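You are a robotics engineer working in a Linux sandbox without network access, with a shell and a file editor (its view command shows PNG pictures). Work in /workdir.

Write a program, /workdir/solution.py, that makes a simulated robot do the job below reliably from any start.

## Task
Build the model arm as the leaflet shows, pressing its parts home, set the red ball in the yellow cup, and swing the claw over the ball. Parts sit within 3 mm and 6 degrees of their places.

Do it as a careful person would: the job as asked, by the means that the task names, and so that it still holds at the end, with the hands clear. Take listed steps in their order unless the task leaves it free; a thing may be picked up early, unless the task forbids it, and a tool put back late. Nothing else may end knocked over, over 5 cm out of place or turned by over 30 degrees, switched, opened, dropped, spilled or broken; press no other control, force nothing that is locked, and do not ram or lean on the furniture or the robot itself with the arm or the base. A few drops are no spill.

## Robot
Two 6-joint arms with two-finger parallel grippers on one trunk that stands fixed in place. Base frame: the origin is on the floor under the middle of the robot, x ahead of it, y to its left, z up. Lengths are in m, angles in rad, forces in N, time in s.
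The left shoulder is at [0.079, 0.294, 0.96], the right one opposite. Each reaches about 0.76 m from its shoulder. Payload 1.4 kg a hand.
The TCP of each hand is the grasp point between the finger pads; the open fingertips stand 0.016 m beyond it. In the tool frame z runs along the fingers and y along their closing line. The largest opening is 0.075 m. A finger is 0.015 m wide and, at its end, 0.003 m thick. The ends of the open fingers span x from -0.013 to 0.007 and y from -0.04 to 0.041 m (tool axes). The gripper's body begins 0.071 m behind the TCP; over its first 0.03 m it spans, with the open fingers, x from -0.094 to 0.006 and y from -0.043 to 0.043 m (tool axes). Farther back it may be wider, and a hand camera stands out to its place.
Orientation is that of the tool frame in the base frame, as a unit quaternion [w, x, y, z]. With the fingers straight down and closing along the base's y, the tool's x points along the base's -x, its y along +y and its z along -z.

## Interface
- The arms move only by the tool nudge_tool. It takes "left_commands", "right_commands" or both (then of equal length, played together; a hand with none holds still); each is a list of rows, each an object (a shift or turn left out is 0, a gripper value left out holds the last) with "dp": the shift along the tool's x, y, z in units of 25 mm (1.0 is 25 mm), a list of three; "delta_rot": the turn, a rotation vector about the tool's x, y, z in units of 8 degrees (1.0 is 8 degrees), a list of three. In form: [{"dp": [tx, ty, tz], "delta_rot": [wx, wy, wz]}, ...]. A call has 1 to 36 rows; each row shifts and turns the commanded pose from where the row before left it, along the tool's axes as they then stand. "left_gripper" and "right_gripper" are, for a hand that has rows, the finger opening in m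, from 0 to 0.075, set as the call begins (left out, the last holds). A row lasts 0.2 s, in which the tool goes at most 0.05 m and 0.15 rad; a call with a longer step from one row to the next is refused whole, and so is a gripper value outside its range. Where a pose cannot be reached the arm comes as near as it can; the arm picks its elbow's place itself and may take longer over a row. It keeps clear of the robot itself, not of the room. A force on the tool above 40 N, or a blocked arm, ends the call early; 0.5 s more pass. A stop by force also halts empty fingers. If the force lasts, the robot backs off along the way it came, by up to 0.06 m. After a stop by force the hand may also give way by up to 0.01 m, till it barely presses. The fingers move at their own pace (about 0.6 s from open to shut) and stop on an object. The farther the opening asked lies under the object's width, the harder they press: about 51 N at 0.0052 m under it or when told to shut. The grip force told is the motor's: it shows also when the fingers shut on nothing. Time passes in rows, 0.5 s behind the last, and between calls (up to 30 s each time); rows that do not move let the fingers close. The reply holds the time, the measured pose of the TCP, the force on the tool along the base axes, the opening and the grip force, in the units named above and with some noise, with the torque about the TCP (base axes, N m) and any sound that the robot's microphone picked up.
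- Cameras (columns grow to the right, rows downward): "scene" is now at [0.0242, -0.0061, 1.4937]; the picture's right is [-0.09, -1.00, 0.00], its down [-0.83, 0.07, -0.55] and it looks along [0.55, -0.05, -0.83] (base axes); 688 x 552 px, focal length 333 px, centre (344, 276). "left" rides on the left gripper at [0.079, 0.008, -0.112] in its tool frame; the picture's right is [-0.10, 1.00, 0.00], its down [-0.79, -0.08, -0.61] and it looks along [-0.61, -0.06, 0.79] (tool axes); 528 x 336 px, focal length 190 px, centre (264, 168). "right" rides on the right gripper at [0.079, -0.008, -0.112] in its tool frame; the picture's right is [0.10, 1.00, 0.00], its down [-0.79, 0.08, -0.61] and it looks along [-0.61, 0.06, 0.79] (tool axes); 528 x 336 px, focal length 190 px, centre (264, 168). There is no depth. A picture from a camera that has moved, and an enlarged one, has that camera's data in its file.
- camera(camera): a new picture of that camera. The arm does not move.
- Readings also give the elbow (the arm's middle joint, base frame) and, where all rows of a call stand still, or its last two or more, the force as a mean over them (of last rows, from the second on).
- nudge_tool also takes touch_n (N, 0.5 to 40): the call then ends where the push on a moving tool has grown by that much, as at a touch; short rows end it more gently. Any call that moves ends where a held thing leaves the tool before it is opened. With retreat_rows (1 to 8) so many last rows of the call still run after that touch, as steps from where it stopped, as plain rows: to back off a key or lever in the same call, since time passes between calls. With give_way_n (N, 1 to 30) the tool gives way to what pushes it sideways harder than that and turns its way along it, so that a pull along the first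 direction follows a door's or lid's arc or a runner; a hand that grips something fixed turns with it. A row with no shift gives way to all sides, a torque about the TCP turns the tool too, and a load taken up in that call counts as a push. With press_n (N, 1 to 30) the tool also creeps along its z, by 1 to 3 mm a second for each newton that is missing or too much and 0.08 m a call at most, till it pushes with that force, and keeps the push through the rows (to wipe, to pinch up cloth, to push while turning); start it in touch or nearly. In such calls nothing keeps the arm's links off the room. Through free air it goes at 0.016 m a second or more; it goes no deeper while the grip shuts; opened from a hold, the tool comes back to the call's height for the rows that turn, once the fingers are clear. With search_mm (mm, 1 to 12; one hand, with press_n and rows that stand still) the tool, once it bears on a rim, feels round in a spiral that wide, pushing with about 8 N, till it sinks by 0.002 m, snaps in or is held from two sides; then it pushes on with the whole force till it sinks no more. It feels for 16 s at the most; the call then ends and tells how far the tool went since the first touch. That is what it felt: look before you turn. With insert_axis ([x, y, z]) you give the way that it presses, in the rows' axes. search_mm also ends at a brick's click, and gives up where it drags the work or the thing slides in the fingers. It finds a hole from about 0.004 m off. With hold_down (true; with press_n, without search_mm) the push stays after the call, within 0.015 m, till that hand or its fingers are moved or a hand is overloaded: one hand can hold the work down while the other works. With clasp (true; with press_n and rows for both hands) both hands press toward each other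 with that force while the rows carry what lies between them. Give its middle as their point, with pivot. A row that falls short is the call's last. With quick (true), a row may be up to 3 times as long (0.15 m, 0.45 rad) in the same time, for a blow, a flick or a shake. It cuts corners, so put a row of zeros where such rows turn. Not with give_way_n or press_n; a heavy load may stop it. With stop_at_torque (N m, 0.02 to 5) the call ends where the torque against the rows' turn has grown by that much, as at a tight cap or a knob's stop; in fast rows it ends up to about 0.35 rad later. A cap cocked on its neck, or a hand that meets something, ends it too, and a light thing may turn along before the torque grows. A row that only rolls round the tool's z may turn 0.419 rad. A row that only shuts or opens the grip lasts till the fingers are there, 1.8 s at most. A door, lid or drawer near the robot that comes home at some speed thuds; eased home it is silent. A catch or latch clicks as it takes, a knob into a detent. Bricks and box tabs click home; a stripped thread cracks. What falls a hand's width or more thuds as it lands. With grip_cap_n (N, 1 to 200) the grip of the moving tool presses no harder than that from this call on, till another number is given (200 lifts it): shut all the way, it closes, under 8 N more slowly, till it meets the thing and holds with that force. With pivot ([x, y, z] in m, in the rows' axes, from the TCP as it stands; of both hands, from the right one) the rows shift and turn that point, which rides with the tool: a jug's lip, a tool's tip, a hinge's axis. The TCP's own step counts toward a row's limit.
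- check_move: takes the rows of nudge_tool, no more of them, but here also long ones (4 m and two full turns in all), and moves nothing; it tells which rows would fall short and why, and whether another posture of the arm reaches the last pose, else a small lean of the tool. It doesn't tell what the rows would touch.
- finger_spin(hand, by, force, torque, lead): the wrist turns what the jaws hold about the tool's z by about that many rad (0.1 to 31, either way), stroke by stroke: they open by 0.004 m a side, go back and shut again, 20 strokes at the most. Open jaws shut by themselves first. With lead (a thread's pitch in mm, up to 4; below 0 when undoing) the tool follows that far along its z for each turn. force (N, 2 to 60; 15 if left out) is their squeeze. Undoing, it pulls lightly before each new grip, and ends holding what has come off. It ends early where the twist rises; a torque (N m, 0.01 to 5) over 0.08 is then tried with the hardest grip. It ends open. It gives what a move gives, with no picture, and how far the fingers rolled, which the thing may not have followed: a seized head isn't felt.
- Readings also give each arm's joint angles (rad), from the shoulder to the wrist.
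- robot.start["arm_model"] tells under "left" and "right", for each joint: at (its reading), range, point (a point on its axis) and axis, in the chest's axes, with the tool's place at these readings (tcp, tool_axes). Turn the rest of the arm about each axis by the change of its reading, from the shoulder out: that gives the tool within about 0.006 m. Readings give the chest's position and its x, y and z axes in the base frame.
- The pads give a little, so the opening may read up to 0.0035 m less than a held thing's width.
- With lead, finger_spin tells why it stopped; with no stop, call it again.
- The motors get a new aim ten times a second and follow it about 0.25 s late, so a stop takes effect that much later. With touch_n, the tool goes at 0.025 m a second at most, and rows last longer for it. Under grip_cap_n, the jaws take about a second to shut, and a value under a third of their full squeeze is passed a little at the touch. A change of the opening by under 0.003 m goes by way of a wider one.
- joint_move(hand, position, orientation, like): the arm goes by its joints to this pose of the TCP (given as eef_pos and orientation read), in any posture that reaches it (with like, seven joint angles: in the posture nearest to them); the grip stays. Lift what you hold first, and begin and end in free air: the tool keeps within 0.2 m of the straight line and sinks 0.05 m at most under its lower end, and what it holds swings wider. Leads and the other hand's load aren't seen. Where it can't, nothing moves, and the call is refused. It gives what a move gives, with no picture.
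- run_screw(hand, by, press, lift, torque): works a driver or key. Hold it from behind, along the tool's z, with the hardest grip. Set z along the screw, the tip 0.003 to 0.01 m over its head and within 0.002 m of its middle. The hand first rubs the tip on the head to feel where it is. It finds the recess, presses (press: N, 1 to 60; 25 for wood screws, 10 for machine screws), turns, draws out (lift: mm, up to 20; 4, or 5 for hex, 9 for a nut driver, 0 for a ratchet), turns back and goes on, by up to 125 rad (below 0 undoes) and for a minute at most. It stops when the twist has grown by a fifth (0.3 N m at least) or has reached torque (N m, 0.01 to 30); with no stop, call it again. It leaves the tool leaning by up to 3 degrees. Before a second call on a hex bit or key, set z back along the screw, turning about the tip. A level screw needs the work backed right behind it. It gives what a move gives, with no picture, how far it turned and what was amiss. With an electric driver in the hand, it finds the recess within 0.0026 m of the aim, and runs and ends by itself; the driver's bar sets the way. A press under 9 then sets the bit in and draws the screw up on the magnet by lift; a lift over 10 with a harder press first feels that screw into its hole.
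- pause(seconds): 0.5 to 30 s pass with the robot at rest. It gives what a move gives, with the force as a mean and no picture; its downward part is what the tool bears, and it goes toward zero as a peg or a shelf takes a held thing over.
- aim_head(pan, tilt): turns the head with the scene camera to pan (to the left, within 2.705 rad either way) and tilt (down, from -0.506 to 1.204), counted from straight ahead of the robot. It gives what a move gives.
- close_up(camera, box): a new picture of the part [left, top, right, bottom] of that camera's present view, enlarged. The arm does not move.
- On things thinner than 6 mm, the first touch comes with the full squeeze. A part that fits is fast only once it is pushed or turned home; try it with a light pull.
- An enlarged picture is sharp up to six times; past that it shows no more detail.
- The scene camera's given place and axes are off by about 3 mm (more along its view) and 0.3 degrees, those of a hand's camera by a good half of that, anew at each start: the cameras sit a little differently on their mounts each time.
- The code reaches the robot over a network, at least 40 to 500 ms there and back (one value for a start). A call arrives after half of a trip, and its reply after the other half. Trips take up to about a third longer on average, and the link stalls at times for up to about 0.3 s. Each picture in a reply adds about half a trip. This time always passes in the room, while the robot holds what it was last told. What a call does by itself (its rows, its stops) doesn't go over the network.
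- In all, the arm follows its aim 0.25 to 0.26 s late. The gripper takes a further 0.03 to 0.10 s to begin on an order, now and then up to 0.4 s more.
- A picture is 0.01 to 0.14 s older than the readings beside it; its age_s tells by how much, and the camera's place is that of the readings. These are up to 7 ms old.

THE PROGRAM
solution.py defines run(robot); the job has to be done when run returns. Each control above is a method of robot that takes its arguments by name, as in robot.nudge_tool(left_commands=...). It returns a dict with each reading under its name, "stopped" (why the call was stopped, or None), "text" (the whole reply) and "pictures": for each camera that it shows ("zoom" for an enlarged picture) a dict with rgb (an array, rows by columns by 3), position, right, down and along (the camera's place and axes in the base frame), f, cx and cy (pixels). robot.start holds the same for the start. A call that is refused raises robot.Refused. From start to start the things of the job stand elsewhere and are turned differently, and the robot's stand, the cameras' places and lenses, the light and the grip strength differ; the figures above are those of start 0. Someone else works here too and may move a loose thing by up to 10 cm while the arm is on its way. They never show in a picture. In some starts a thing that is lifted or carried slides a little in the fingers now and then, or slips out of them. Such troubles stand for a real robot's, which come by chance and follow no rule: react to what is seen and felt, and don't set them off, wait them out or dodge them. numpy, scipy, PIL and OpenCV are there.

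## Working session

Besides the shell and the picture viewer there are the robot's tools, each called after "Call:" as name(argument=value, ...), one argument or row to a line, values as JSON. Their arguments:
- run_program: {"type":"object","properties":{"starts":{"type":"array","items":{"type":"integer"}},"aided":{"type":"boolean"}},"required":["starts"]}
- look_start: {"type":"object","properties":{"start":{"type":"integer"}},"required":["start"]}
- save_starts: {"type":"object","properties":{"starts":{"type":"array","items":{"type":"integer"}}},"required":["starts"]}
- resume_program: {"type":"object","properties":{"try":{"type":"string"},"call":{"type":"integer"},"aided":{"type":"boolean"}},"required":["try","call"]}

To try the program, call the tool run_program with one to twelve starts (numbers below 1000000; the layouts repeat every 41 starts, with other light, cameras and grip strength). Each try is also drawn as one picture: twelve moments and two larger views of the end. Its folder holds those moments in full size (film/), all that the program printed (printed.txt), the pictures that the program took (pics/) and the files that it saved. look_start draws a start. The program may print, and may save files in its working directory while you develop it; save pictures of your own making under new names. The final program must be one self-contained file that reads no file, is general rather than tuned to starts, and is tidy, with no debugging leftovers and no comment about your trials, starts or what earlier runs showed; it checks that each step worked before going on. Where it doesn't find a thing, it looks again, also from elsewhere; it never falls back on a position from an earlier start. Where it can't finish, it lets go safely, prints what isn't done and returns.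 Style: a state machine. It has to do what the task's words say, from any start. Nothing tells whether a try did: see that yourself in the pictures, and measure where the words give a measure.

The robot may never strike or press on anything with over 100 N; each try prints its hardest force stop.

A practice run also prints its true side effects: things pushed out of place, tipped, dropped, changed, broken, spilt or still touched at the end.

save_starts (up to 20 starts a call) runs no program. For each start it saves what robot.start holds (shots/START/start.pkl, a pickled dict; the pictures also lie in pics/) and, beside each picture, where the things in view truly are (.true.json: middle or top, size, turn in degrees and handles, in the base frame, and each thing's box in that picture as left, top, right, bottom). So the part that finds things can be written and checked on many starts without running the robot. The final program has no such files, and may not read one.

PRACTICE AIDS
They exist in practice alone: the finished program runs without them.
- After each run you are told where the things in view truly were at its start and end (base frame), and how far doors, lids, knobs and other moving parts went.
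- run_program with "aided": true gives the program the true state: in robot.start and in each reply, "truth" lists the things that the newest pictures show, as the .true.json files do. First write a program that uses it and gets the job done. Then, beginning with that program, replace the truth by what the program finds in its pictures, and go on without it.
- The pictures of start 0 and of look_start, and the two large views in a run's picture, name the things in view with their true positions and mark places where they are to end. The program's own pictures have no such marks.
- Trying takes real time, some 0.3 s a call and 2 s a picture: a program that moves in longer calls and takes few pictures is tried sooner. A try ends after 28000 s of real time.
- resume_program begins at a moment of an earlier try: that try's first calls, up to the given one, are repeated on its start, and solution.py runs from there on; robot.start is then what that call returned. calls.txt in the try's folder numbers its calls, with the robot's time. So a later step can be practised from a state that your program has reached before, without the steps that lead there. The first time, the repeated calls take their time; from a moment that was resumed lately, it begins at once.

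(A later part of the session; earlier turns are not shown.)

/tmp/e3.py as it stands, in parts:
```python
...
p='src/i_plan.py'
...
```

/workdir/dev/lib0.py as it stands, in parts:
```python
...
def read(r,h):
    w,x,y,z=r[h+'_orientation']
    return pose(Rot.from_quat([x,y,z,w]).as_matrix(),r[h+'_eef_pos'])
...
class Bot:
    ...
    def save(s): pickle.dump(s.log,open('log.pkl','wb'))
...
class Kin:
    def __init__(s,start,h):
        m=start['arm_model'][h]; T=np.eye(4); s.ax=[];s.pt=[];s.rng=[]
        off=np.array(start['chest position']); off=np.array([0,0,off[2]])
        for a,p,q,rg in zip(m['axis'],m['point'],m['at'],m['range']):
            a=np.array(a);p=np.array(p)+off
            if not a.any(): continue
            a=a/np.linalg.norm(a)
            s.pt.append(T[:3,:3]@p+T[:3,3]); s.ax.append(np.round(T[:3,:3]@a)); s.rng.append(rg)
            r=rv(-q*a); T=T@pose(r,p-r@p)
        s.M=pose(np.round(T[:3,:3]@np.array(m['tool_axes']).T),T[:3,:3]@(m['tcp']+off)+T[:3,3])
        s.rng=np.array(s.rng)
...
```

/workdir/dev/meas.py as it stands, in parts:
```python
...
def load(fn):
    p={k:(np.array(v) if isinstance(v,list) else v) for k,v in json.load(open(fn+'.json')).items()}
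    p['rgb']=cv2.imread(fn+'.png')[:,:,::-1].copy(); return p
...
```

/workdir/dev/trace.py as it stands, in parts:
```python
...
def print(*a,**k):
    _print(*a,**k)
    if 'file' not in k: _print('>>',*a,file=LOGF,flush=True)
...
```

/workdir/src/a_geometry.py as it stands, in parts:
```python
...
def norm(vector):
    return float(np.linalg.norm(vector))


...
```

View /workdir/runs/033_start66/film.png

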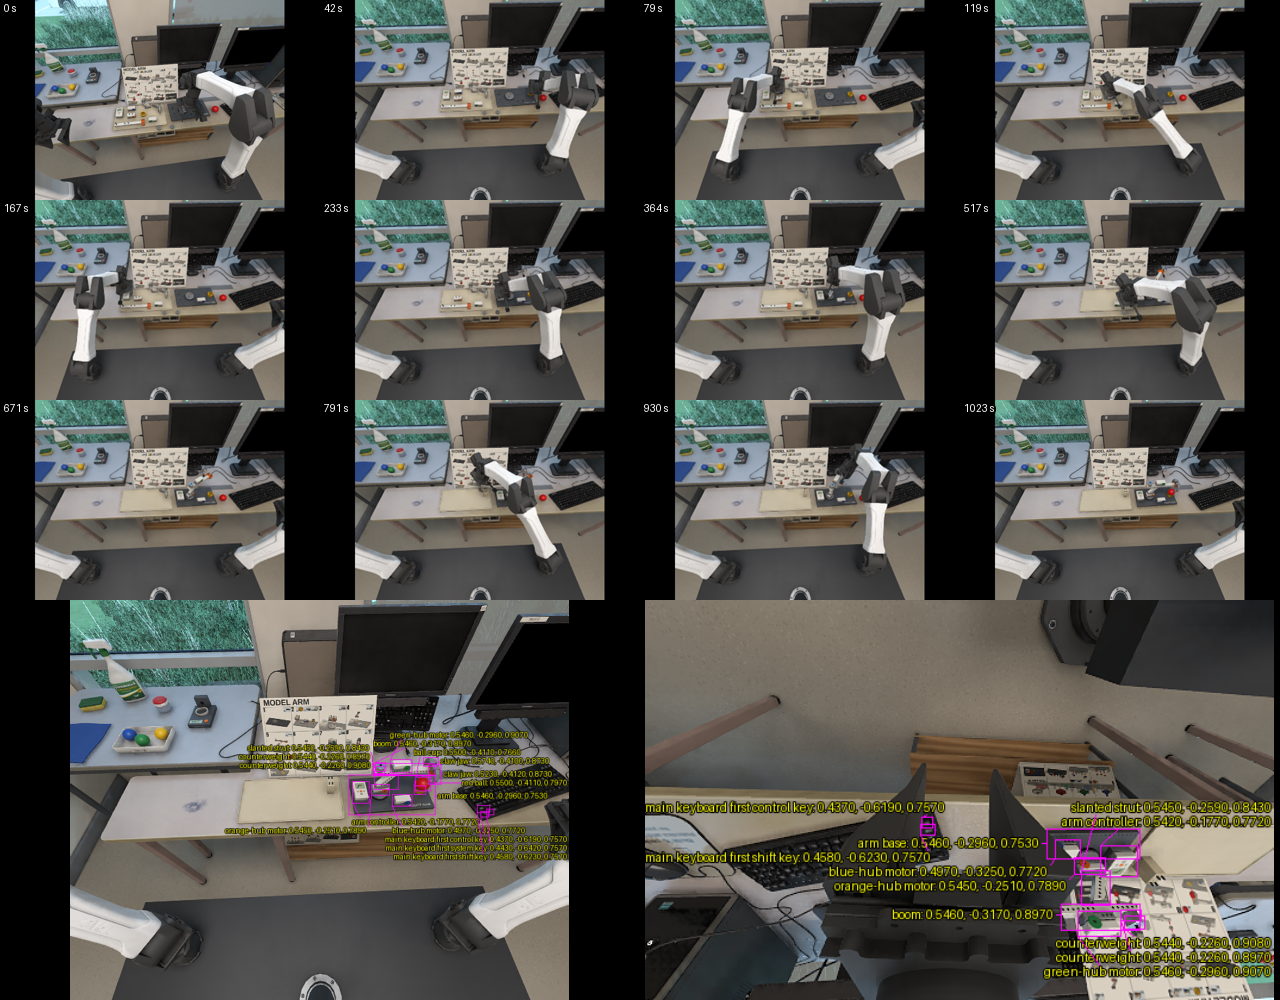

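```bash
cd /workdir && cat > dev/endcheck.py <<'P'
import numpy as np, sys
# start: base, turntable angle, cup, blue, controller, orange, strut, boom, w_low, w_up, green, jawA, jawB, ball   (x,y,z[,yaw]) in mm
D={
66:((546,-296,753,-88),55.0,(550,-411,766),(497,-325,772,-88),(542,-177,772,-88),(545,-251,789,-88),(545,-259,843,-88),(546,-317,897,-89),(544,-226,897),(544,-226,908),(546,-296,907,-88),(574,-410,873,-89),(523,-412,873,91),(550,-411,797)),
67:((537,-296,753,-90),55.1,(538,-411,766),(487,-325,772,-90),(537,-177,772,-89),(537,-252,789,-90),(537,-260,843,-90),(537,-318,897,-90),(537,-226,897),(537,-227,908),(537,-297,907,-90),(562,-412,873,-90),(510,-412,873,90),(538,-411,797)),
68:((426,-165,753,-86),56.3,(434,-280,766),(378,-196,772,-86),(419,-46,772,-86),(423,-120,789,-87),(424,-129,843,-87),(427,-186,897,-87),(422,-96,897),(422,-95,908),(426,-165,907,-87),(458,-278,873,-87),(407,-282,873,93),(434,-280,797)),
69:((463,-311,753,-95),54.8,(453,-426,766),(411,-335,772,-95),(473,-193,772,-95),(467,-267,789,-95),(466,-275,843,-95),(462,-332,897,-94),(468,-242,897),(468,-242,908),(463,-312,907,-95),(480,-428,873,-94),(429,-424,873,86),(453,-426,797)),
70:((519,-239,753,-96),54.4,(506,-354,766),(466,-262,772,-96),(531,-121,772,-96),(523,-195,789,-96),(522,-203,843,-97),(516,-260,897,-97),(526,-170,897),(526,-170,908),(518,-240,907,-96),(530,-357,873,-97),(479,-351,873,83),(506,-354,797)),
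72:((435,-150,753,-90),55.6,(434,-265,766),(385,-178,772,-90),(435,-31,772,-90),(435,-105,789,-91),(435,-114,843,-91),(434,-171,897,-91),(435,-81,897),(435,-81,908),(434,-150,907,-91),(458,-265,873,-91),(407,-265,873,89),(434,-265,797)),
73:((469,-245,753,-86),55.0,(478,-360,766),(421,-277,772,-85),(460,-126,772,-85),(465,-200,789,-86),(466,-209,843,-85),(471,-266,897,-86),(463,-175,897),(463,-176,908),(469,-245,907,-86),(503,-358,873,-86),(452,-362,873,94),(478,-360,797)),
74:((484,-250,753,-90),55.5,(484,-365,766),(434,-277,772,-90),(484,-131,772,-90),(484,-205,789,-91),(484,-213,843,-90),(483,-271,897,-91),(485,-179,897),(485,-180,908),(484,-250,907,-90),(508,-365,873,-91),(456,-364,873,89),(484,-365,797)),
75:((379,-153,753,-90),53.7,(379,-268,766),(329,-181,772,-91),(380,-34,772,-91),(380,-108,789,-90),(380,-117,843,-90),(380,-174,897,-90),(380,-84,897),(380,-84,908),(380,-153,907,-90),(405,-268,873,-90),(354,-268,873,90),(379,-268,797)),
78:((485,-185,753,-89),55.3,(487,-300,766),(435,-214,772,-89),(482,-66,772,-89),(484,-140,789,-89),(484,-148,843,-89),(485,-206,897,-89),(483,-115,897),(483,-115,908),(485,-185,907,-89),(512,-299,873,-89),(461,-301,873,91),(487,-300,797)),
79:((435,-300,753,-90),55.5,(435,-415,766),(385,-328,772,-90),(435,-181,772,-91),(435,-255,789,-90),(435,-264,843,-90),(435,-321,897,-90),(435,-230,897),(435,-230,908),(435,-300,907,-90),(460,-415,873,-90),(409,-415,873,90),(435,-415,797)),
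96:((406,-271,753,-90),54.0,(406,-386,766),(356,-299,772,-90),(406,-152,772,-90),(406,-226,789,-89),(407,-235,843,-89),(407,-293,897,-90),(406,-201,897),(407,-202,908),(407,-272,907,-90),(433,-386,873,-90),(381,-387,873,90),(406,-386,797)),
}
if len(sys.argv)>1: D=eval(open(sys.argv[1]).read())
names="cup blue controller orange strut boom w_low w_up green jawA jawB ball".split()
# places of the middles in the base's frame with the claw over the cup (from the leaflet's geometry)
P=dict(cup=(115.3,0,766),blue=(28,-50,772),controller=(-119,0,772),orange=(-45,0,789),strut=(-36.5,0,843),boom=(21,0,897),
       w_low=(-70,0,897),w_up=(-70,0,908),green=(0.3,0,907),jawA=(115.3,25.7,873),jawB=(115.3,-25.7,873),ball=(115.3,0,797))
for s,v in D.items():
    b=np.array(v[0],float); parts=dict(zip(names,v[2:]))
    a=np.arctan2(*(np.array(parts['cup'][:2],float)-parts['controller'][:2])[::-1])
    R=np.array([[np.cos(a),np.sin(a)],[-np.sin(a),np.cos(a)]])
    e={n:np.linalg.norm(np.r_[R@(np.array(p[:2])-b[:2]),p[2]]-P[n]) for n,p in parts.items()}
    t={n:abs((p[3]-b[3]-(180 if n=='jawB' else 0)+180)%360-180) for n,p in parts.items() if len(p)>3}
    claw=np.linalg.norm((np.array(parts['jawA'][:2])+parts['jawB'][:2])/2-parts['ball'][:2])
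    w=max(e,key=e.get)
    print(s,'worst part %s %.1f mm, worst turn %.0f deg, claw off ball %.1f mm'%(w,e[w],max(t.values()),claw))
P
python3 dev/endcheck.py
python3 - <<'P'
import glob,os
from PIL import Image, ImageDraw
S=[66,67,68,69,70,72,73,74,75,78,79,96]
for s in S[:1]:
    print(sorted(glob.glob(f'/workdir/runs/033_start{s}/pics/*.png'))[-12:])
P
```

```text
66 worst part jawA 1.7 mm, worst turn 1 deg, claw off ball 1.5 mm
67 worst part jawB 1.9 mm, worst turn 1 deg, claw off ball 2.2 mm
68 worst part jawA 1.1 mm, worst turn 1 deg, claw off ball 1.5 mm
69 worst part jawB 1.5 mm, worst turn 1 deg, claw off ball 1.5 mm
70 worst part jawA 2.3 mm, worst turn 1 deg, claw off ball 1.5 mm
72 worst part jawA 2.2 mm, worst turn 1 deg, claw off ball 1.5 mm
73 worst part w_up 1.0 mm, worst turn 1 deg, claw off ball 0.5 mm
74 worst part jawB 2.6 mm, worst turn 1 deg, claw off ball 2.1 mm
75 worst part w_low 1.2 mm, worst turn 1 deg, claw off ball 0.5 mm
78 worst part jawA 1.4 mm, worst turn 0 deg, claw off ball 0.5 mm
79 worst part jawA 0.8 mm, worst turn 1 deg, claw off ball 0.5 mm
96 worst part w_up 1.4 mm, worst turn 1 deg, claw off ball 1.1 mm
['/workdir/runs/033_start66/pics/703_zoom.png', '/workdir/runs/033_start66/pics/705_zoom.png', '/workdir/runs/033_start66/pics/707_zoom.png', '/workdir/runs/033_start66/pics/712_scene.png', '/workdir/runs/033_start66/pics/713_zoom.png', '/workdir/runs/033_start66/pics/714_zoom.png', '/workdir/runs/033_start66/pics/715_zoom.png', '/workdir/runs/033_start66/pics/716_zoom.png', '/workdir/runs/033_start66/pics/717_zoom.png', '/workdir/runs/033_start66/pics/718_zoom.png', '/workdir/runs/033_start66/pics/719_zoom.png', '/workdir/runs/033_start66/pics/720_zoom.png']
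```

```bash
cd /workdir && cat > dev/endmont.py <<'P'
import glob,json,sys,numpy as np
from PIL import Image, ImageDraw
src=open('dev/endcheck.py').read()
D=eval(src[src.index('D={')+2:src.index('if len(sys.argv)')])
run='033'
if len(sys.argv)>2: D=eval(open(sys.argv[1]).read()); run=sys.argv[2]
M=Image.new('RGB',(4*400,3*330))
for k,(s,v) in enumerate(D.items()):
    c=np.array([v[0][0],v[0][1],835])/1000
    best=None
    files=sorted(glob.glob(f'runs/{run}_start{s}/pics/*.png'),key=lambda f:int(f.split('/')[-1].split('_')[0]))
    last=max(i for i,f in enumerate(files) if 'scene' in f)
    for f in files[last+1:]:
        j=json.load(open(f[:-3]+'json'))
        d=c-np.array(j['position']); z=d@j['along']
        u=np.array([j['cx']+j['f']*(d@j['right'])/z, j['cy']+j['f']*(d@j['down'])/z])
        im=Image.open(f); e=np.linalg.norm((u-np.array(im.size)/2))
        if best is None or e<best[0]: best=(e,im,u,j['f']/z)
    _,im,u,sc=best
    w,h=0.19*sc,0.157*sc
    t=im.crop((int(u[0]-w),int(u[1]-h),int(u[0]+w),int(u[1]+h))).resize((400,330))
    ImageDraw.Draw(t).text((4,4),str(s),fill=(255,255,0))
    M.paste(t,(k%4*400,k//4*330))
M.save('/tmp/end.png')
P
python3 dev/endmont.py
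```

```text
(no output)
```

View /tmp/end.png

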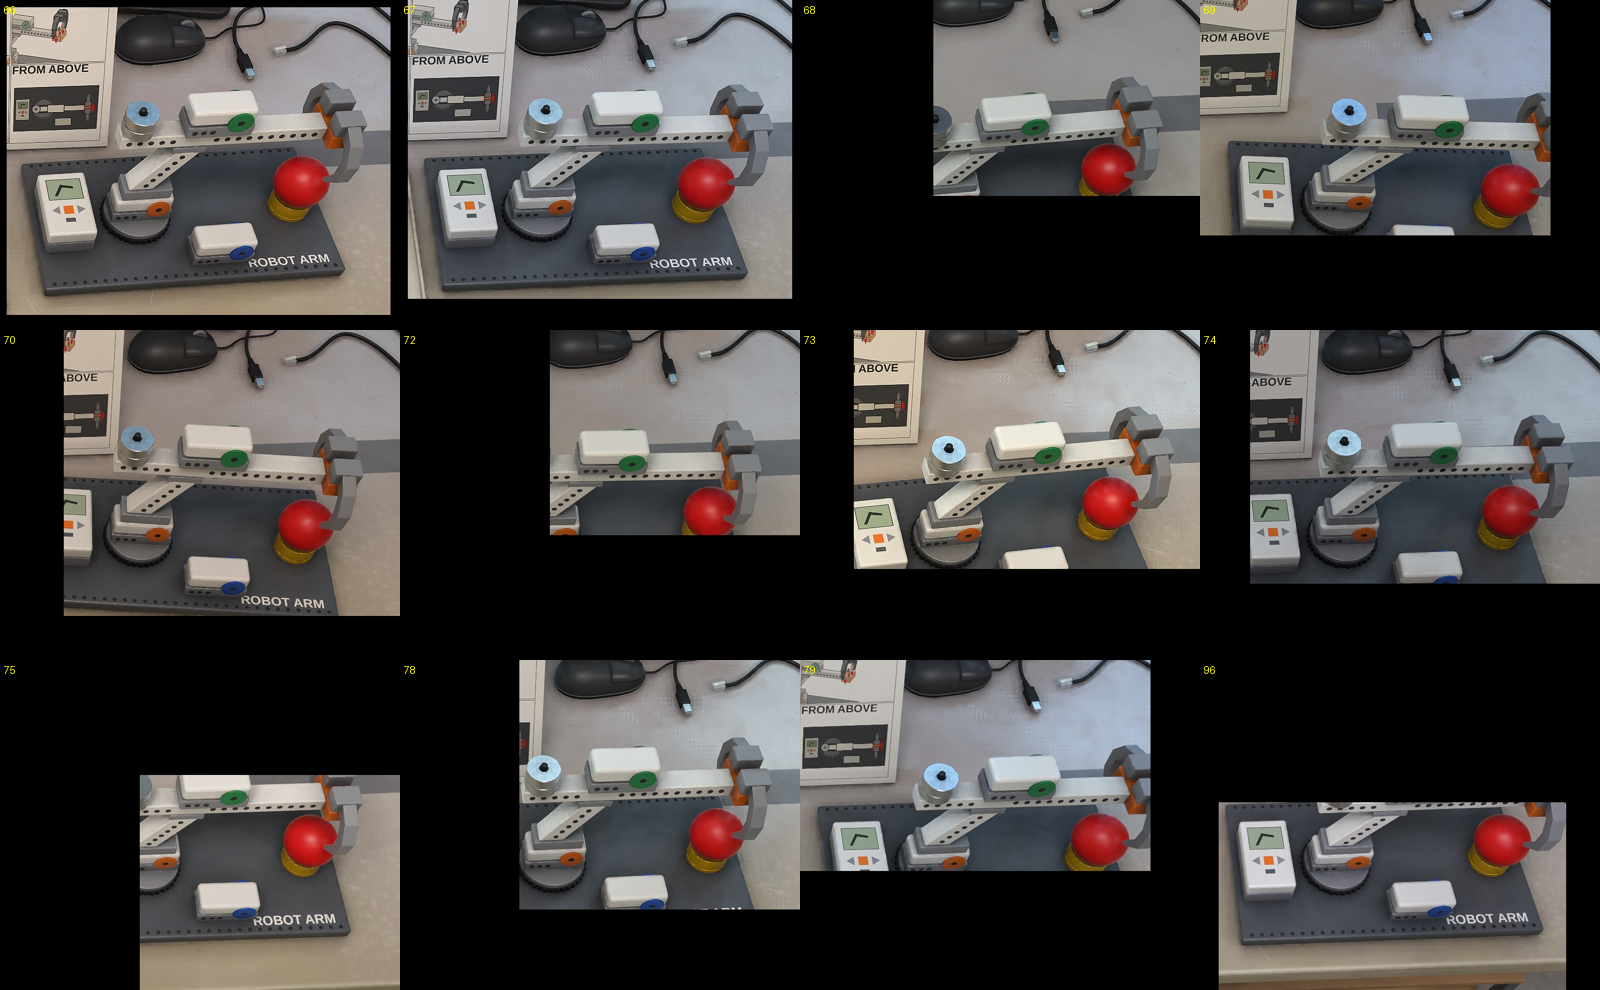

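```bash
cd /workdir && head -90 runs/033_start75/calls.txt | cut -c1-200; ls runs/033_start75/pics | grep png | head -70 | tr '\n' ' '; grep -n "short of" -B32 -A12 src/j_skills.py
```

```text
1 1.6 s joint_move
2 3.7 s joint_move
3 5.0 s aim_head
4 5.1 s camera
5 5.4 s close_up
6 5.7 s close_up
7 6.0 s close_up
8 6.2 s close_up
9 6.5 s close_up
10 6.8 s close_up
11 7.0 s close_up
12 7.4 s close_up
13 19.4 s nudge_tool
14 19.6 s close_up
15 22.2 s nudge_tool
16 22.4 s close_up
17 23.8 s nudge_tool
18 25.1 s nudge_tool
19 27.2 s nudge_tool
20 27.4 s close_up
21 29.4 s nudge_tool
22 31.4 s nudge_tool
23 33.5 s nudge_tool
24 35.4 s nudge_tool
25 36.9 s nudge_tool
26 39.6 s nudge_tool
27 44.3 s nudge_tool
28 45.2 s joint_move
29 45.4 s camera
30 45.7 s close_up
31 45.9 s close_up
32 46.2 s close_up
33 46.4 s close_up
34 46.7 s close_up
35 47.0 s close_up
36 47.3 s close_up
37 47.6 s close_up
38 53.4 s nudge_tool
39 53.6 s close_up
40 53.9 s close_up
41 54.2 s close_up
42 54.4 s close_up
43 54.7 s close_up
44 61.0 s nudge_tool
45 61.2 s close_up
46 63.6 s nudge_tool
47 63.8 s close_up
48 65.7 s nudge_tool
49 67.0 s nudge_tool
50 69.1 s nudge_tool
51 69.2 s close_up
52 71.3 s nudge_tool
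53 73.2 s nudge_tool
54 75.1 s nudge_tool
55 76.9 s nudge_tool
56 78.4 s nudge_tool
57 81.1 s nudge_tool
58 86.4 s nudge_tool
59 87.3 s joint_move
60 87.5 s camera
61 87.8 s close_up
62 88.0 s close_up
63 88.3 s close_up
64 88.5 s close_up
65 88.8 s close_up
66 89.1 s close_up
67 89.4 s close_up
68 89.7 s close_up
69 96.4 s nudge_tool
70 96.6 s close_up
71 96.9 s close_up
72 97.2 s close_up
73 97.4 s close_up
74 97.7 s close_up
75 101.2 s nudge_tool
76 101.4 s close_up
77 104.1 s nudge_tool
78 104.3 s close_up
79 106.3 s nudge_tool
80 107.6 s nudge_tool
81 109.7 s nudge_tool
82 109.9 s close_up
83 111.9 s nudge_tool
84 113.8 s nudge_tool
85 115.7 s nudge_tool
86 117.6 s nudge_tool
87 119.2 s nudge_tool
88 121.9 s nudge_tool
89 122.1 s close_up
90 130.3 s nudge_tool
000_left.png 000_right.png 000_scene.png 004_scene.png 005_zoom.png 006_zoom.png 007_zoom.png 008_zoom.png 009_zoom.png 010_zoom.png 011_zoom.png 012_zoom.png 015_zoom.png 017_zoom.png 022_zoom.png 034_scene.png 035_zoom.png 036_zoom.png 037_zoom.png 038_zoom.png 039_zoom.png 040_zoom.png 041_zoom.png 042_zoom.png 045_zoom.png 046_zoom.png 047_zoom.png 048_zoom.png 049_zoom.png 052_zoom.png 054_zoom.png 059_zoom.png 071_scene.png 072_zoom.png 073_zoom.png 074_zoom.png 075_zoom.png 076_zoom.png 077_zoom.png 078_zoom.png 079_zoom.png 082_zoom.png 083_zoom.png 084_zoom.png 085_zoom.png 086_zoom.png 088_zoom.png 091_zoom.png 096_zoom.png 105_zoom.png 108_zoom.png 112_zoom.png 119_zoom.png 124_zoom.png 127_zoom.png 132_zoom.png 140_zoom.png 143_zoom.png 145_zoom.png 147_zoom.png 159_zoom.png 161_zoom.png 164_zoom.png 171_zoom.png 173_zoom.png 176_zoom.png 185_zoom.png 200_zoom.png 203_zoom.png 211_zoom.png 184-
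185-        Without the base in view only one of them can be told: the angle, if the turntable has just been pushed.
186-        The base's rows of holes can mislead, so it is not believed against all that stands on the turntable.
187-        """
188-        world, error, doubt = self.world, self.error, self.doubt
189-        fixed = [body for body in world.model.values() if body not in world.tower()[1:]]
190-        if self.find_self(view, fixed, centre, 200) or pushed:
191-            self.believe(self.error if self.find_tower(view, pushed) else error, doubt)
192-            view.T = self.T @ self.mount
193-        self.find_self(view, world.model.values(), centre)
194-
195-    def find_seat(self, step):
196-        """Look at the load over its seat, and give the pose of that seat."""
197-        world = self.world
198-        seat, parent = world.seat(step), world.model[step.parent]
199-        view = self.look_at_load(seat[:3, 3])
200-        self.find_model(view, seat[:3, 3])
201-        if parent in world.tower():
202-            fit = Fit([view], [parent], self.blinds() + [self.held] + world.bodies(parent), seat[:3, 3],
203-                      spread(1.5, (0.5, 0.5, 0.7)), (12, 7, 4, 3))
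204-            if fit.count > 40 and fit.match < 0.3:
205-                raise Trouble(f"the {step.parent} does not show where it was")
206-            self.seat_error = fit.motion if fit.count > 40 else self.seat_error
207-        seat = self.seat_error @ world.seat(step)
208-        if len(KINDS[step.kind].turns) > 1:
209-            seat = seat @ flat_pose(0, 0, 0, yaw_of(inverse(seat) @ self.held.T))
210-        return seat
211-
212-    def shut_on(self, part, grasp):
213-        """The fingers centre and square the part; along the pads it stays as they found it."""
214-        off = gap(np.eye(4), inverse(part.T @ grasp.T) @ self.T) * (1, 0, 1, 0, 1, 0)
215-        if norm(off[:3]) > 8 * MM:
216:            raise Trouble(f"the {self.hand} hand stays {norm(off[:3]) / MM:.0f} mm short of the {part.name}")
217-        self.play([self.aim], 0.0)
218-        if self.opening < 2 * MM:
219-            self.world.refuted.append(part.middle)
220-        if not -6 * MM < self.opening - grasp.width < 4 * MM:
221-            raise Trouble(f"the {self.hand} fingers shut to {self.opening / MM:.0f} mm on the {part.name}")
222-        self.load, self.grasp, self.load_match, self.failures = part, grasp, 1.0, 0
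223-        self.grip = self.first_grip = inverse(grasp.T @ pose(off[:3], rot(off[3:])))
224-
225-    def sees_load(self):
226-        return self.load_match >= 0.25
227-
228-    def has_lost_load(self):
```

```bash
cd /workdir && grep -n -i "left the\|thud\|stopped" runs/033_start*/calls.txt | cut -c1-220 | head -20
```

```text
(no output)
```

```bash
cd /workdir && python3 - <<'P'
from PIL import Image, ImageDraw
import json
L=['015','017','022','052','054','059','088','091','096','105','108','112']
M=Image.new('RGB',(4*400,3*300))
for k,n in enumerate(L):
    im=Image.open(f'runs/033_start75/pics/{n}_zoom.png'); im.thumbnail((400,300)); ImageDraw.Draw(im).text((3,3),n,fill=(255,255,0)); M.paste(im,(k%4*400,k//4*300))
    j=json.load(open(f'runs/033_start75/pics/{n}_zoom.json')); print(n,[round(x,4) for x in j['position']],[round(x,2) for x in j['along']])
M.save('/tmp/m.png')
P
cat src/j_skills.py
```

```text
015 [0.4926, 0.3, 0.9807] [0.32, 0.52, -0.79]
017 [0.4911, 0.3082, 0.902] [0.31, 0.5, -0.81]
022 [0.4916, 0.3071, 0.8794] [0.3, 0.5, -0.81]
052 [0.51, 0.268, 0.9564] [0.21, 0.69, -0.69]
054 [0.5094, 0.278, 0.8814] [0.21, 0.7, -0.69]
059 [0.5102, 0.2775, 0.8638] [0.2, 0.7, -0.69]
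088 [0.4888, 0.3131, 0.971] [0.36, 0.5, -0.78]
091 [0.4875, 0.3115, 0.8919] [0.35, 0.48, -0.8]
096 [0.4875, 0.3119, 0.8784] [0.35, 0.49, -0.8]
105 [0.4877, 0.3128, 0.9141] [0.39, 0.47, -0.79]
108 [0.3183, 0.1471, 0.9142] [0.5, -0.38, -0.78]
112 [0.3135, 0.1519, 0.8862] [0.48, -0.4, -0.78]
# ---------------------------------------------------------------------------------------------
# What a hand can do
# ---------------------------------------------------------------------------------------------

PARKED = np.array([-1.02, 0.31, 1.51, 1.33, 1.57, -1.02])
ROUGH = np.r_[1.3 * MM, 1.3 * MM, 1.3 * MM, 2.5 * DEG, 2.5 * DEG, 2.5 * DEG]
FINE = np.r_[0.55 * MM, 0.55 * MM, 0.1 * MM, 1.8 * DEG, 1.8 * DEG, 1.0 * DEG]
SLIDES = [np.r_[x * MM, 0, z * MM, EY * turn * DEG]
          for turn, x, z in itertools.product((0, -6, 6, -13, 13, -21, 21, -30, 30), (0, -5, 5), (0, 5, 10))]
SWING_SLACK = 0.5 * DEG
FEELERS = np.array([(0, 0, 0), (0, 0, 0), (1, 0, 0), (-1, 0, 0), (0, 1, 0), (0, -1, 0)]) * 1.5 * MM


def locate(view, bodies, others, centre, scatter):
    """The fit of bodies whose place in a picture is uncertain by scatter."""
    lever, prior = centre - view.eye, np.linalg.inv(scatter)
    fit = Fit([view], bodies, others, centre, prior, (12, 7, 4, 3))
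    if fit.match < 0.7:
        blur = 3.5 * np.sqrt(np.linalg.eigvalsh(scatter[:3, :3])[-1]) / norm(lever)
        turn = search_turn(view, bodies, others, np.clip(blur, 2.5 * DEG, 9 * DEG))
        second = Fit([view], bodies, others, centre, prior, (20, 12, 7, 4, 3), np.r_[np.cross(turn, lever), turn])
        fit = second if second.match > fit.match + 0.02 else fit
    return fit


def around(point, radius):
    return point + radius * np.array([EX, -EX, EY, -EY])


class Hand(Arm):
    """An arm that sees and handles the things of a world."""

    def __init__(self, robot, hand, world):
        super().__init__(robot, hand)
        self.world, self.partner = world, None
        self.parked, self.gape = False, 0.075
        self.grasp, self.first_grip, self.load_match, self.seat_error = None, None, 1.0, np.eye(4)
        self.failures = 0

    def other_arm(self):
        other = self.partner
        return [] if other.parked else other.bodies(other.q, other.opening) + ([other.held] if other.load else [])

    def blinds(self):
        """What of the robot can hide things from this hand's camera."""
        return gripper(self.T, self.opening, FINGER)[:3] + [body for body in self.other_arm() if body.name not in KINDS]

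    def travel(self, goal, opening=None):
        self.parked = False
        q = self.attainable(self.chain.solve(goal)[0]) if goal.ndim == 2 else goal
        self.follow(way(self, q, self.world.scene(extra=self.other_arm())), opening)

    def park(self):
        if not self.parked:
            self.travel(PARKED)
            self.jump(PARKED)
            self.parked = True

    def first_free(self, poses, opening):
        """The first of some poses that is within reach and clear of things, or else the last."""
        scene = self.world.scene()
        return next((T for T in poses if self.chain.solve(T)[1] > 0.04 and scene.hand_clearance(T, opening) > 8 * MM),
                    poses[-1])

    def look(self, points, margin):
        """A picture from the hand, enlarged to show the points."""
        camera, middle = self.camera, points.mean(0)
        camera.T = self.T @ self.mount
        pixels = np.clip(camera.project(points), 0, camera.size)
        margin += 2 * np.sqrt(np.trace(self.scatter(middle)[:3, :3]))
        margin *= camera.f / norm(middle - camera.eye)
        size = np.clip(((np.ptp(pixels, axis=0) + 2 * margin) / camera.size).max(), 1 / 3, 0.85) * camera.size
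        corner = np.clip((pixels.min(0) + pixels.max(0) - size) / 2, 0, camera.size - size)
        return self.picture(np.r_[corner, corner + size])

    def find_self(self, view, bodies, centre, least=60):
        """Correct where the hand is taken to be, by known bodies in its picture. Tells if enough of them is in view."""
        bodies = [body for body in bodies if body.name != "leaflet"]
        others = [body for body in self.world.bodies() if body not in bodies] + self.blinds()
        others += [self.held] if self.load else []
        if len(Outline(view, bodies, others)) < least:
            return False
        scatter = self.scatter(centre)
        fit = locate(view, bodies, others, centre, scatter)
        surprise = fit.step @ np.linalg.solve(scatter + np.linalg.inv(spread(2, 1)), fit.step)
        if fit.match < 0.3 or surprise > 30:
            self.forget()
            raise Trouble(f"the {self.hand} camera does not show things where they were seen")
        self.correct(inverse(fit.motion) @ self.T, centre, np.linalg.inv(fit.information))
        view.T = self.T @ self.mount
        return True

    def find_part(self, part, known=False):
        """Look at a loose part and its surroundings, and correct its pose: little, if it is known from close by."""
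        view = self.look(skin(part), 30 * MM)
        self.find_self(view, self.world.bodies(), part.middle)
        others = self.blinds() + self.world.bodies(part)
        if colours(view, part, others)[2] < 0.25:
            return
        fit = Fit([view], [part], others, part.middle, spread((1.2, 1.2, 0.7), (0.7, 0.7, 1.2)), (12, 7, 4, 3))
        if not known or fit.match < 0.42:
            free = locate(view, [part], others, part.middle, np.linalg.inv(spread((3, 3, 1), (1.5, 1.5, 4))))
            fit = free if free.match > fit.match + 0.03 or (free.count > 100 and free.match > 0.7) else fit
        shifts = np.arange(14 * MM, 0.6 * part.shape.radius, 12 * MM) if fit.match < 0.8 else ()
        for shift, side in itertools.product(shifts, (1, -1)):
            slid = Fit([view], [part], others, part.middle, spread((12, 12, 1), 1.5), (20, 12, 7, 4, 3),
                       np.r_[side * shift * lengthwise(part), 0, 0, 0])
            fit = slid if slid.match > max(fit.match + 0.08, 0.6) and slid.count > 0.8 * fit.count else fit
        found = part.at(fit.motion @ part.T)
        match = fit.match * (1 if known or fit.match > 0.6 else novelty(view, found, others))
        if match * (1 if known or match > 0.75 else distinctness(view, found, others)) < 0.42:
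            raise Trouble(f"the {part.name} does not show as it was seen")
        part.T = found.T
        if norm(fit.step[:3]) > 10 * MM:
            raise Trouble(f"the {part.name} lies {norm(fit.step[:3]) / MM:.0f} mm from where it was seen")

    def find_load(self, view):
        """Correct how the load lies in the fingers. That it has slid, and more so turned, needs good evidence."""
        T, others, play = self.T, self.blinds() + self.world.bodies(), self.grasp.play

        def fitted(grip, shift, turn, start=np.zeros(6)):
            held = self.load.at(T @ grip)
            fit = Fit([view], [held], others, T[:3, 3], spread((shift, 2, shift), (1, turn, play), T[:3, :3]),
                      (12, 7, 4, 3), np.r_[T[:3, :3] @ start[:3], T[:3, :3] @ start[3:]])
            return fit.match, inverse(T) @ fit.motion @ held.T

        match, self.grip = fitted(self.first_grip, 1.3, 1.5, gap(np.eye(4), self.grip @ inverse(self.first_grip)))
        needed, before = match + 0.13, self.grip
        slides = [np.r_[unit(self.mount[:3, 3]) * nearer * MM, 0, 0, 0] for nearer in (3, -3)]
        if match < min(0.6, self.load_match - 0.1):
            slides += [np.r_[0, 0, 0, EZ * share * play * DEG] for share in (-2, 2, -4, 4) if play > 1] + SLIDES
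        for slide in slides:
            turn = norm(slide[3:])
            if needed + turn < 0.95:
                slid, grip = fitted(pose(slide[:3], rot(slide[3:])) @ before, 4, 3 if turn else 1.5)
                if slid > max(needed + turn, 0.45):
                    match, needed, self.grip, self.first_grip = slid, slid - turn + 0.03, grip, grip
        self.load_match = match

    def look_at_load(self, place=None, needed=True):
        """A picture of the load near the fingers, and of a place; the grip is corrected by it."""
        if self.has_lost_load():
            raise Trouble(f"the {self.load.name} has left the {self.hand} hand")
        points = skin(self.held)
        points = np.r_[points[np.linalg.norm(points - self.T[:3, 3], axis=1) < 0.075], around(self.T[:3, 3], 0.02)]
        view = self.look(points if place is None else np.r_[points, around(place, 0.035)], 15 * MM)
        self.find_load(view)
        if needed and not self.sees_load():
            raise Trouble(f"the {self.load.name} does not show in the {self.hand} hand")
        return view

    def check_grip(self):
        """Look at a part just taken. The pads centre it, so if it shows aside, the camera sits off its place."""
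        self.look_at_load(needed=False)
        if self.load_match > 0.55 and self.grasp.play == 1:
            back = pose(-0.7 * EY * apply(self.grip, self.grasp.T[:3, 3])[1])
            self.mount, self.grip = back @ self.mount, back @ self.grip

    def find_tower(self, view, pushed):
        """Correct the turntable's angle by all that stands on it. Tells if nothing speaks against the hand's pose.

        Unless the turntable has just been pushed, a small misfit is rather put down to the hand.
        """
        world = self.world
        tower, axis = world.tower(), world.model["turntable"].T[:3, 3] + 0.08 * EZ
        others = [body for body in world.bodies() if body not in tower] + ([self.held] if self.load else [])

        def fitted(turn, shift, slack):
            return Fit([view], tower, others + self.blinds(), axis, spread(shift, (shift / 6, shift / 6, slack)),
                       (24, 12, 7, 4, 3), np.r_[0, 0, 0, EZ * turn * DEG])

        fit = fitted(0, 0.01, 3) if pushed else fitted(0, 1.2, 2)
        if fit.match < 0.35 and fit.count > 150:
            turned = max((fitted(turn, 0.3, 20) for turn in (-4, 4, -8, 8, -13, 13, -19, 19)),
                         key=lambda fit: fit.match)
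            fit = turned if turned.match > 0.5 and turned.count > 150 else fit
        agrees = fit.match > 0.3 and norm(fit.step[:3]) < 6 * MM
        if agrees:
            world.swing_to(world.swing() + fit.step[5])
        return agrees or fit.count < 150 or pushed

    def find_model(self, view, centre, pushed=False):
        """Correct the turntable's angle and the hand's pose by a picture of the model.

        Without the base in view only one of them can be told: the angle, if the turntable has just been pushed.
        The base's rows of holes can mislead, so it is not believed against all that stands on the turntable.
        """
        world, error, doubt = self.world, self.error, self.doubt
        fixed = [body for body in world.model.values() if body not in world.tower()[1:]]
        if self.find_self(view, fixed, centre, 200) or pushed:
            self.believe(self.error if self.find_tower(view, pushed) else error, doubt)
            view.T = self.T @ self.mount
        self.find_self(view, world.model.values(), centre)

    def find_seat(self, step):
        """Look at the load over its seat, and give the pose of that seat."""
        world = self.world
        seat, parent = world.seat(step), world.model[step.parent]
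        view = self.look_at_load(seat[:3, 3])
        self.find_model(view, seat[:3, 3])
        if parent in world.tower():
            fit = Fit([view], [parent], self.blinds() + [self.held] + world.bodies(parent), seat[:3, 3],
                      spread(1.5, (0.5, 0.5, 0.7)), (12, 7, 4, 3))
            if fit.count > 40 and fit.match < 0.3:
                raise Trouble(f"the {step.parent} does not show where it was")
            self.seat_error = fit.motion if fit.count > 40 else self.seat_error
        seat = self.seat_error @ world.seat(step)
        if len(KINDS[step.kind].turns) > 1:
            seat = seat @ flat_pose(0, 0, 0, yaw_of(inverse(seat) @ self.held.T))
        return seat

    def shut_on(self, part, grasp):
        """The fingers centre and square the part; along the pads it stays as they found it."""
        off = gap(np.eye(4), inverse(part.T @ grasp.T) @ self.T) * (1, 0, 1, 0, 1, 0)
        if norm(off[:3]) > 8 * MM:
            raise Trouble(f"the {self.hand} hand stays {norm(off[:3]) / MM:.0f} mm short of the {part.name}")
        self.play([self.aim], 0.0)
        if self.opening < 2 * MM:
            self.world.refuted.append(part.middle)
        if not -6 * MM < self.opening - grasp.width < 4 * MM:
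            raise Trouble(f"the {self.hand} fingers shut to {self.opening / MM:.0f} mm on the {part.name}")
        self.load, self.grasp, self.load_match, self.failures = part, grasp, 1.0, 0
        self.grip = self.first_grip = inverse(grasp.T @ pose(off[:3], rot(off[3:])))

    def sees_load(self):
        return self.load_match >= 0.25

    def has_lost_load(self):
        return self.load is not None and self.opening < self.grasp.width - 7 * MM

    def let_go(self, gape):
        self.play([self.aim], gape)
        self.load, self.gape = None, gape

    def leave_loose(self, gape):
        part = self.load
        self.let_go(gape)
        self.world.carried.remove(part)
        self.world.loose.append(part)

    def draw_off(self, board, gape):
        """Wiggle the load up off the pegs of the board's stand. If it jams on them, let it down and grip it anew."""
        start, seat = self.T, self.held.T[:3, 3]
        circles = [*ring(0, 0, 0.8 * MM, 8)] * 2 + [(0, 0)] * 4
        spiral = np.array([shifted(start, (x, y, (turn + 1) * 1.1 * MM)) for turn, (x, y) in enumerate(circles)])
        for _ in range(3):
            self.follow([self.attainable(q) for q in self.chain.solve(spiral)[0]])
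            view = self.look_at_load(seat, needed=False)
            others = self.blinds() + [self.held] + self.world.bodies(board)
            fits = [Fit([view], [board], others, seat, spread((2, 2, 4), 1.5), (12, 7, 4, 3),
                        np.r_[EZ * lift * MM, 0, 0, 0]) for lift in (0, 6, 12, 18)]
            lifted = max(fits, key=lambda fit: fit.match + 0.03 * (fit is fits[0])).step[2]
            if lifted < 4 * MM and self.T[2, 3] > start[2, 3] + 12 * MM:
                return
            self.go(start, 0.004)
            self.play([self.aim], gape)
            self.trim(start, ROUGH)
            self.play([self.aim], 0.0)
        self.leave_loose(gape)
        raise Trouble("the jaw sticks on the pegs of its stand")

    def pick(self, part, hold):
        part.T, tool, self.gape = hold.part, inverse(hold.part) @ hold.T, hold.gape
        self.travel(self.first_free([outer(hold.T, share) for share in (2.2, 1.6, 1.0)], hold.gape), hold.gape)
        self.find_part(part)
        for share, within in ((0.6, ROUGH * (1.3, 1.3, 3, 1, 1, 1)), (0.0, ROUGH)):
            self.go(outer(part.T @ tool, share), 0.008 + 0.012 * share)
            self.find_part(part, known=True)
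            self.trim(outer(part.T @ tool, share), within, 3 if share else 4)
        self.shut_on(part, hold.grasp)
        self.world.loose.remove(part)
        self.world.carried.append(part)
        up = raised(self.T, 12 * MM)
        for board in self.world.stands_under(part):
            self.draw_off(board, hold.gape)
            up = raised(self.T, 2 * MM)
        above = self.first_free([raised(up, 0.03), raised(up, 0.015), outer(up, 0.6)], self.opening)
        self.follow(np.r_[self.line(up, 0.004), self.line(above, 0.012, up)])
        self.check_grip()

    def hover(self, T, least, target=None):
        """Carry the load to above a pose of the tool, and a little aside if it would hide a target from there."""
        def shows(tool):
            self.camera.T = tool @ self.mount
            blinds = gripper(tool, self.opening, FINGER)[:3] + [self.load.at(tool @ self.grip)]
            return len(Outline(self.camera, [target], blinds)) > 90

        poses = [raised(T, least + more) for more in (0.03, 0.018, 0.008, 0)]
        if target and not shows(poses[0]):
            aside = [tool @ pose(EY * side) for tool in poses[:2] for side in (0.03, -0.03, 0.045, -0.045)]
            poses = list(filter(shows, aside)) + poses
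        scene = self.world.scene()
        clear = [tool for tool in poses if scene.clearance(self.load.at(tool @ self.grip)) > 3 * MM]
        self.travel(self.first_free(clear or poses, self.opening))

    def lay_down(self, hold, looking=True):
        part, place = self.load, hold.part[:3, 3]
        self.hover(hold.T, 12 * MM)
        for height in (7 * MM, 0.0):
            if looking:
                self.find_self(self.look_at_load(place, needed=False), self.world.bodies(), place)
            goal = raised(hold.T @ inverse(self.grip @ hold.grasp.T), height)
            self.go(goal, 0.006)
            self.trim(goal, ROUGH * (2, 2, 1, 1, 1, 2), 2)
        self.press(raised(self.T, -1.5 * MM), place, 1.0)
        part.T = shifted(hold.part, (self.T[:3, 3] - goal[:3, 3]) * (1, 1, 0))
        self.relax(rows=2)
        self.leave_loose(hold.gape)
        self.go(outer(self.T))
        self.find_part(part)

    def take_over(self, give, take):
        """Take the load out of the other hand."""
        giver = self.partner
        giver.travel(give.T)
        giver.look_at_load()
        part, self.gape = giver.load, take.gape
        part.T = giver.held.T
        self.travel(backed(part.T @ take.grasp.T, 0.06), take.gape)
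        scatter = self.scatter(part.middle) + giver.scatter(part.middle) + np.linalg.inv(spread(2, 1))
        for back in (0.04, 0.018, 0.0, 0.0):
            view = self.look(skin(part), 20 * MM + 2 * np.sqrt(scatter[0, 0]))
            fit = locate(view, [part], self.blinds(), part.middle, scatter)
            if fit.match < 0.35:
                raise Trouble(f"the {part.name} does not show in the other hand")
            part.T = fit.motion @ part.T
            scatter = np.linalg.inv(spread(2, 1.2)) + (scatter if fit.match < 0.6 else np.linalg.inv(fit.information))
            goal = backed(part.T @ take.grasp.T, back)
            if norm(gap(self.T, goal)[:3]) > 6 * MM:
                self.go(goal, 0.008)
            if back < 0.03:
                self.trim(goal, ROUGH, 2)
            if norm(gap(self.T, goal)[:3]) > 12 * MM:
                raise Trouble(f"the {self.hand} hand is held up on its way to the {part.name}")
        self.shut_on(part, take.grasp)
        giver.relax(rows=2)
        giver.let_go(give.gape)
        giver.go(backed(giver.T, 0.05), 0.008)
        giver.park()
        self.check_grip()

    def align(self, step, feeler):
        """Hover with the holes of the load over their pegs; gives the pose of the seat."""
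        within = FINE * (1, 1, 1, 1, 1, 8 if len(KINDS[step.kind].turns) > 1 else 1)
        for _ in range(5):
            seat = shifted(self.find_seat(step), feeler)
            goal, local = raised(seat, step.travel) @ inverse(self.grip), self.grip[:3, 3]
            far = self.held.T[2, 3] > seat[2, 3] + step.travel + 10 * MM or norm(gap(self.T, goal)[3:]) > 6 * DEG
            if far:
                lower = self.chain.forward(self.dropped(self.chain.solve(goal)[0], local,
                                                        seat[2, 3] + step.travel + 6 * MM))
                if not self.descend(lower):
                    raise Trouble(f"the {step.name} is held up on its way down")
            elif self.line_up(goal, local, within) < 1.5 * MM:
                break
        return seat

    def height_over(self, seat):
        return self.held.T[2, 3] - seat[2, 3]

    def find_pegs(self, step, seat):
        """Let the load down, and wiggle it if it stands on its pegs. Tells if they have gone into its holes."""
        landing = self.dropped(self.q, self.grip[:3, 3], seat[2, 3] + step.travel - 2 * MM)
        entry = raised(seat, step.travel - 4 * MM) @ inverse(self.grip)
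        for force, radius in ((1.0, 0), (3.0, 0), (3.0, 1.2 * MM), (3.0, 2.4 * MM)):
            if radius:
                self.wiggle(entry, seat[:3, 3], min(force, step.force), radius)
            else:
                self.lean(landing, seat[:3, 3], min(force, step.force))
            if self.snapped or self.height_over(seat) < max(step.travel - 4.5 * MM, 3 * MM):
                return True
        return False

    def press_home(self, step, seat):
        """Press the load down its pegs, ever harder. Tells if it snapped in and stays so, or came down all the way."""
        force = 2.0
        while force <= step.force and not self.snapped:
            before = self.height_over(seat)
            self.press(raised(seat, max(before - 5 * MM, 0)) @ inverse(self.grip), seat[:3, 3], force)
            force += 2.0 * (before - self.height_over(seat) < 1.5 * MM)
        down = self.height_over(seat) < 1.5 * MM
        self.relax(rows=2)
        return self.snapped or (down and not step.snaps)

    def grip_anew(self, seat, gape):
        """Let a load that is on its pegs settle, and take it again: higher, if the fingertips may keep it up."""
        low = lowest(FINGER, self.T) < self.held.T[2, 3] + 5 * MM
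        self.play([self.aim], gape)
        if low:
            self.go(raised(self.T, 3 * MM), 0.004)
        self.play([self.aim], 0.0)
        self.grip = self.first_grip = inverse(self.T) @ seat

    def is_fast(self):
        """Try the load with a light pull."""
        before = self.T[2, 3]
        self.go(raised(self.T, 7 * MM), 0.004)
        risen = self.T[2, 3] - before
        self.relax(rows=2)
        return risen < 2.5 * MM

    def fit_part(self, step, hold):
        """Press the load home on its seat, feeling round it if it stands on its pegs."""
        self.seat_error, self.snapped = np.eye(4), False
        self.hover(hold.T, step.travel + 12 * MM, self.world.model[step.parent])
        for feeler in FEELERS:
            seat = self.align(step, feeler)
            if self.find_pegs(step, seat) and self.press_home(step, seat):
                break
            self.relax()
            seat = self.find_seat(step)
            off = norm(gap(seat, self.held.T)[:3])
            if off < 2.2 * MM and not step.snaps:
                break
            if off < 4.5 * MM:
                self.grip_anew(seat, hold.gape)
                if self.press_home(step, seat) or (step.snaps and self.is_fast()):
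                    break
            self.go(raised(self.T, step.travel + 6 * MM - self.height_over(seat)), 0.005)
        else:
            raise Trouble(f"the {step.name} does not go home")
        part = self.load
        self.let_go(hold.gape)
        self.world.carried.remove(part)
        part.T = self.world.seat(step)
        self.world.model[step.name] = part
        self.go(outer(self.T), 0.008)

    def inspect(self, step):
        """Look at a part that has been let go. One that stands proud of its seat counts as loose again."""
        world, part = self.world, self.world.model[step.name]
        view = self.look(skin(part)[np.linalg.norm(skin(part) - self.T[:3, 3], axis=1) < 0.15], 25 * MM)
        self.find_model(view, part.middle)
        fits = [Fit([view], [part], self.blinds() + world.bodies(part), part.T[:3, 3], spread((2, 2, 4), 2),
                    (12, 7, 4, 3), np.r_[EZ * lift * MM, 0, 0, 0]) for lift in (0, 5, 10)]
        fit = max(fits, key=lambda fit: fit.match + 0.12 * (fit is fits[0]))
        if fit.match < 0.25:
            raise Trouble(f"the {step.name} does not show on its seat")
        if fit.step[2] > 3.5 * MM and not step.snaps:
            part.T = fit.motion @ part.T
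            world.loose.append(world.model.pop(step.name))
            raise Trouble(f"the {step.name} stands {fit.step[2] / MM:.0f} mm above its seat")

    def push_boom(self, hold, end):
        """Straddle the boom with open fingers and push it round to an angle."""
        world, boom = self.world, self.world.model["boom"]

        def straddling(angle, aside=0.0):
            across = EY * aside * np.sign(hold.grasp.T[1, 1])
            return world.imagined(swing=angle).model["boom"].T @ hold.grasp.T @ pose(across)

        def check():
            view = self.look(np.r_[around(apply(boom.T, (0.1, 0, 0)), 0.07), [world.model["base"].middle]], 20 * MM)
            self.find_model(view, self.T[:3, 3], pushed=side != 0)

        self.gape, play = hold.gape, (hold.gape - hold.grasp.width) / 2
        lead, side = -2 * MM, 0
        self.travel(self.first_free([outer(hold.T, share) for share in (1.6, 1.0)], hold.gape), hold.gape)
        for share in (0.5, 0.0):
            check()
            if not self.descend(outer(straddling(world.swing()), share)):
                raise Trouble(f"the {self.hand} hand is held up on its way to the boom")
        for _ in range(16):
            check()
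            now = world.swing()
            if abs(end - now) < SWING_SLACK:
                break
            lead = lead + 0.1 * abs(end - now) if side == np.sign(end - now) and abs(end - now) < 3 * DEG else -2 * MM
            side = np.sign(end - now)
            goal = now + np.clip(end - now, -14 * DEG, 14 * DEG)
            poses = [straddling(angle, side * (play + min(lead, 6 * MM)))
                     for angle in np.linspace(now, goal, int(abs(goal - now) / (2 * DEG)) + 2)]
            self.follow(self.chain.solve(np.array(poses))[0])
            world.swing_to(goal)
        self.go(straddling(world.swing()), 0.004)
        self.go(outer(straddling(world.swing())), 0.008)

    def look_over(self, spot, roll, reach):
        """Search the desk round a spot for what is missing, from close by and with the hand rolled by an angle."""
        heading = rot(EZ * np.arctan2(*(spot - self.chain.points[0])[1::-1]))
        poses = [pose(spot + heading @ (-back, 0, height), heading @ rot(EY * (np.pi - tilt * DEG)) @ rot(EZ * roll))
                 for height in (0.21, 0.27) for back, tilt in ((0, 0), (0.03, 5), (0.06, 15), (0.1, 25), (0.16, 36))]
        scene = self.world.scene()
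        poses = [T for T in poses if self.chain.solve(T)[1] > 0.06 and scene.hand_clearance(T, 0.075) > 0.025]
        if poses:
            self.partner.park()
            self.travel(poses[0], 0.075)
            self.find_self(self.look(around(spot, 0.15), 0.0), self.world.bodies(), spot)
            region = spot[[0, 0, 1, 1]] + reach * np.array([-1, 1.4, -1, 1])
            views = [self.picture(box) for box in tiles(self.camera, region, self.world.floor)]
            Finder(views, self.world, region, self.blinds()).find_missing()

    def withdraw(self):
        """Get clear of whatever the hand was at."""
        if self.has_lost_load():
            self.world.carried.remove(self.load)
            self.load = None
        if self.parked:
            return
        if not self.load:
            self.relax(max(self.gape, self.opening), 4)
        ways = [raised(self.T, 0.035), raised(self.T, 0.015)] if self.load else [outer(self.T), backed(self.T, 0.03)]
        for T in ways:
            if self.chain.solve(T)[1] > -0.05:
                return self.go(T, 0.008)
```

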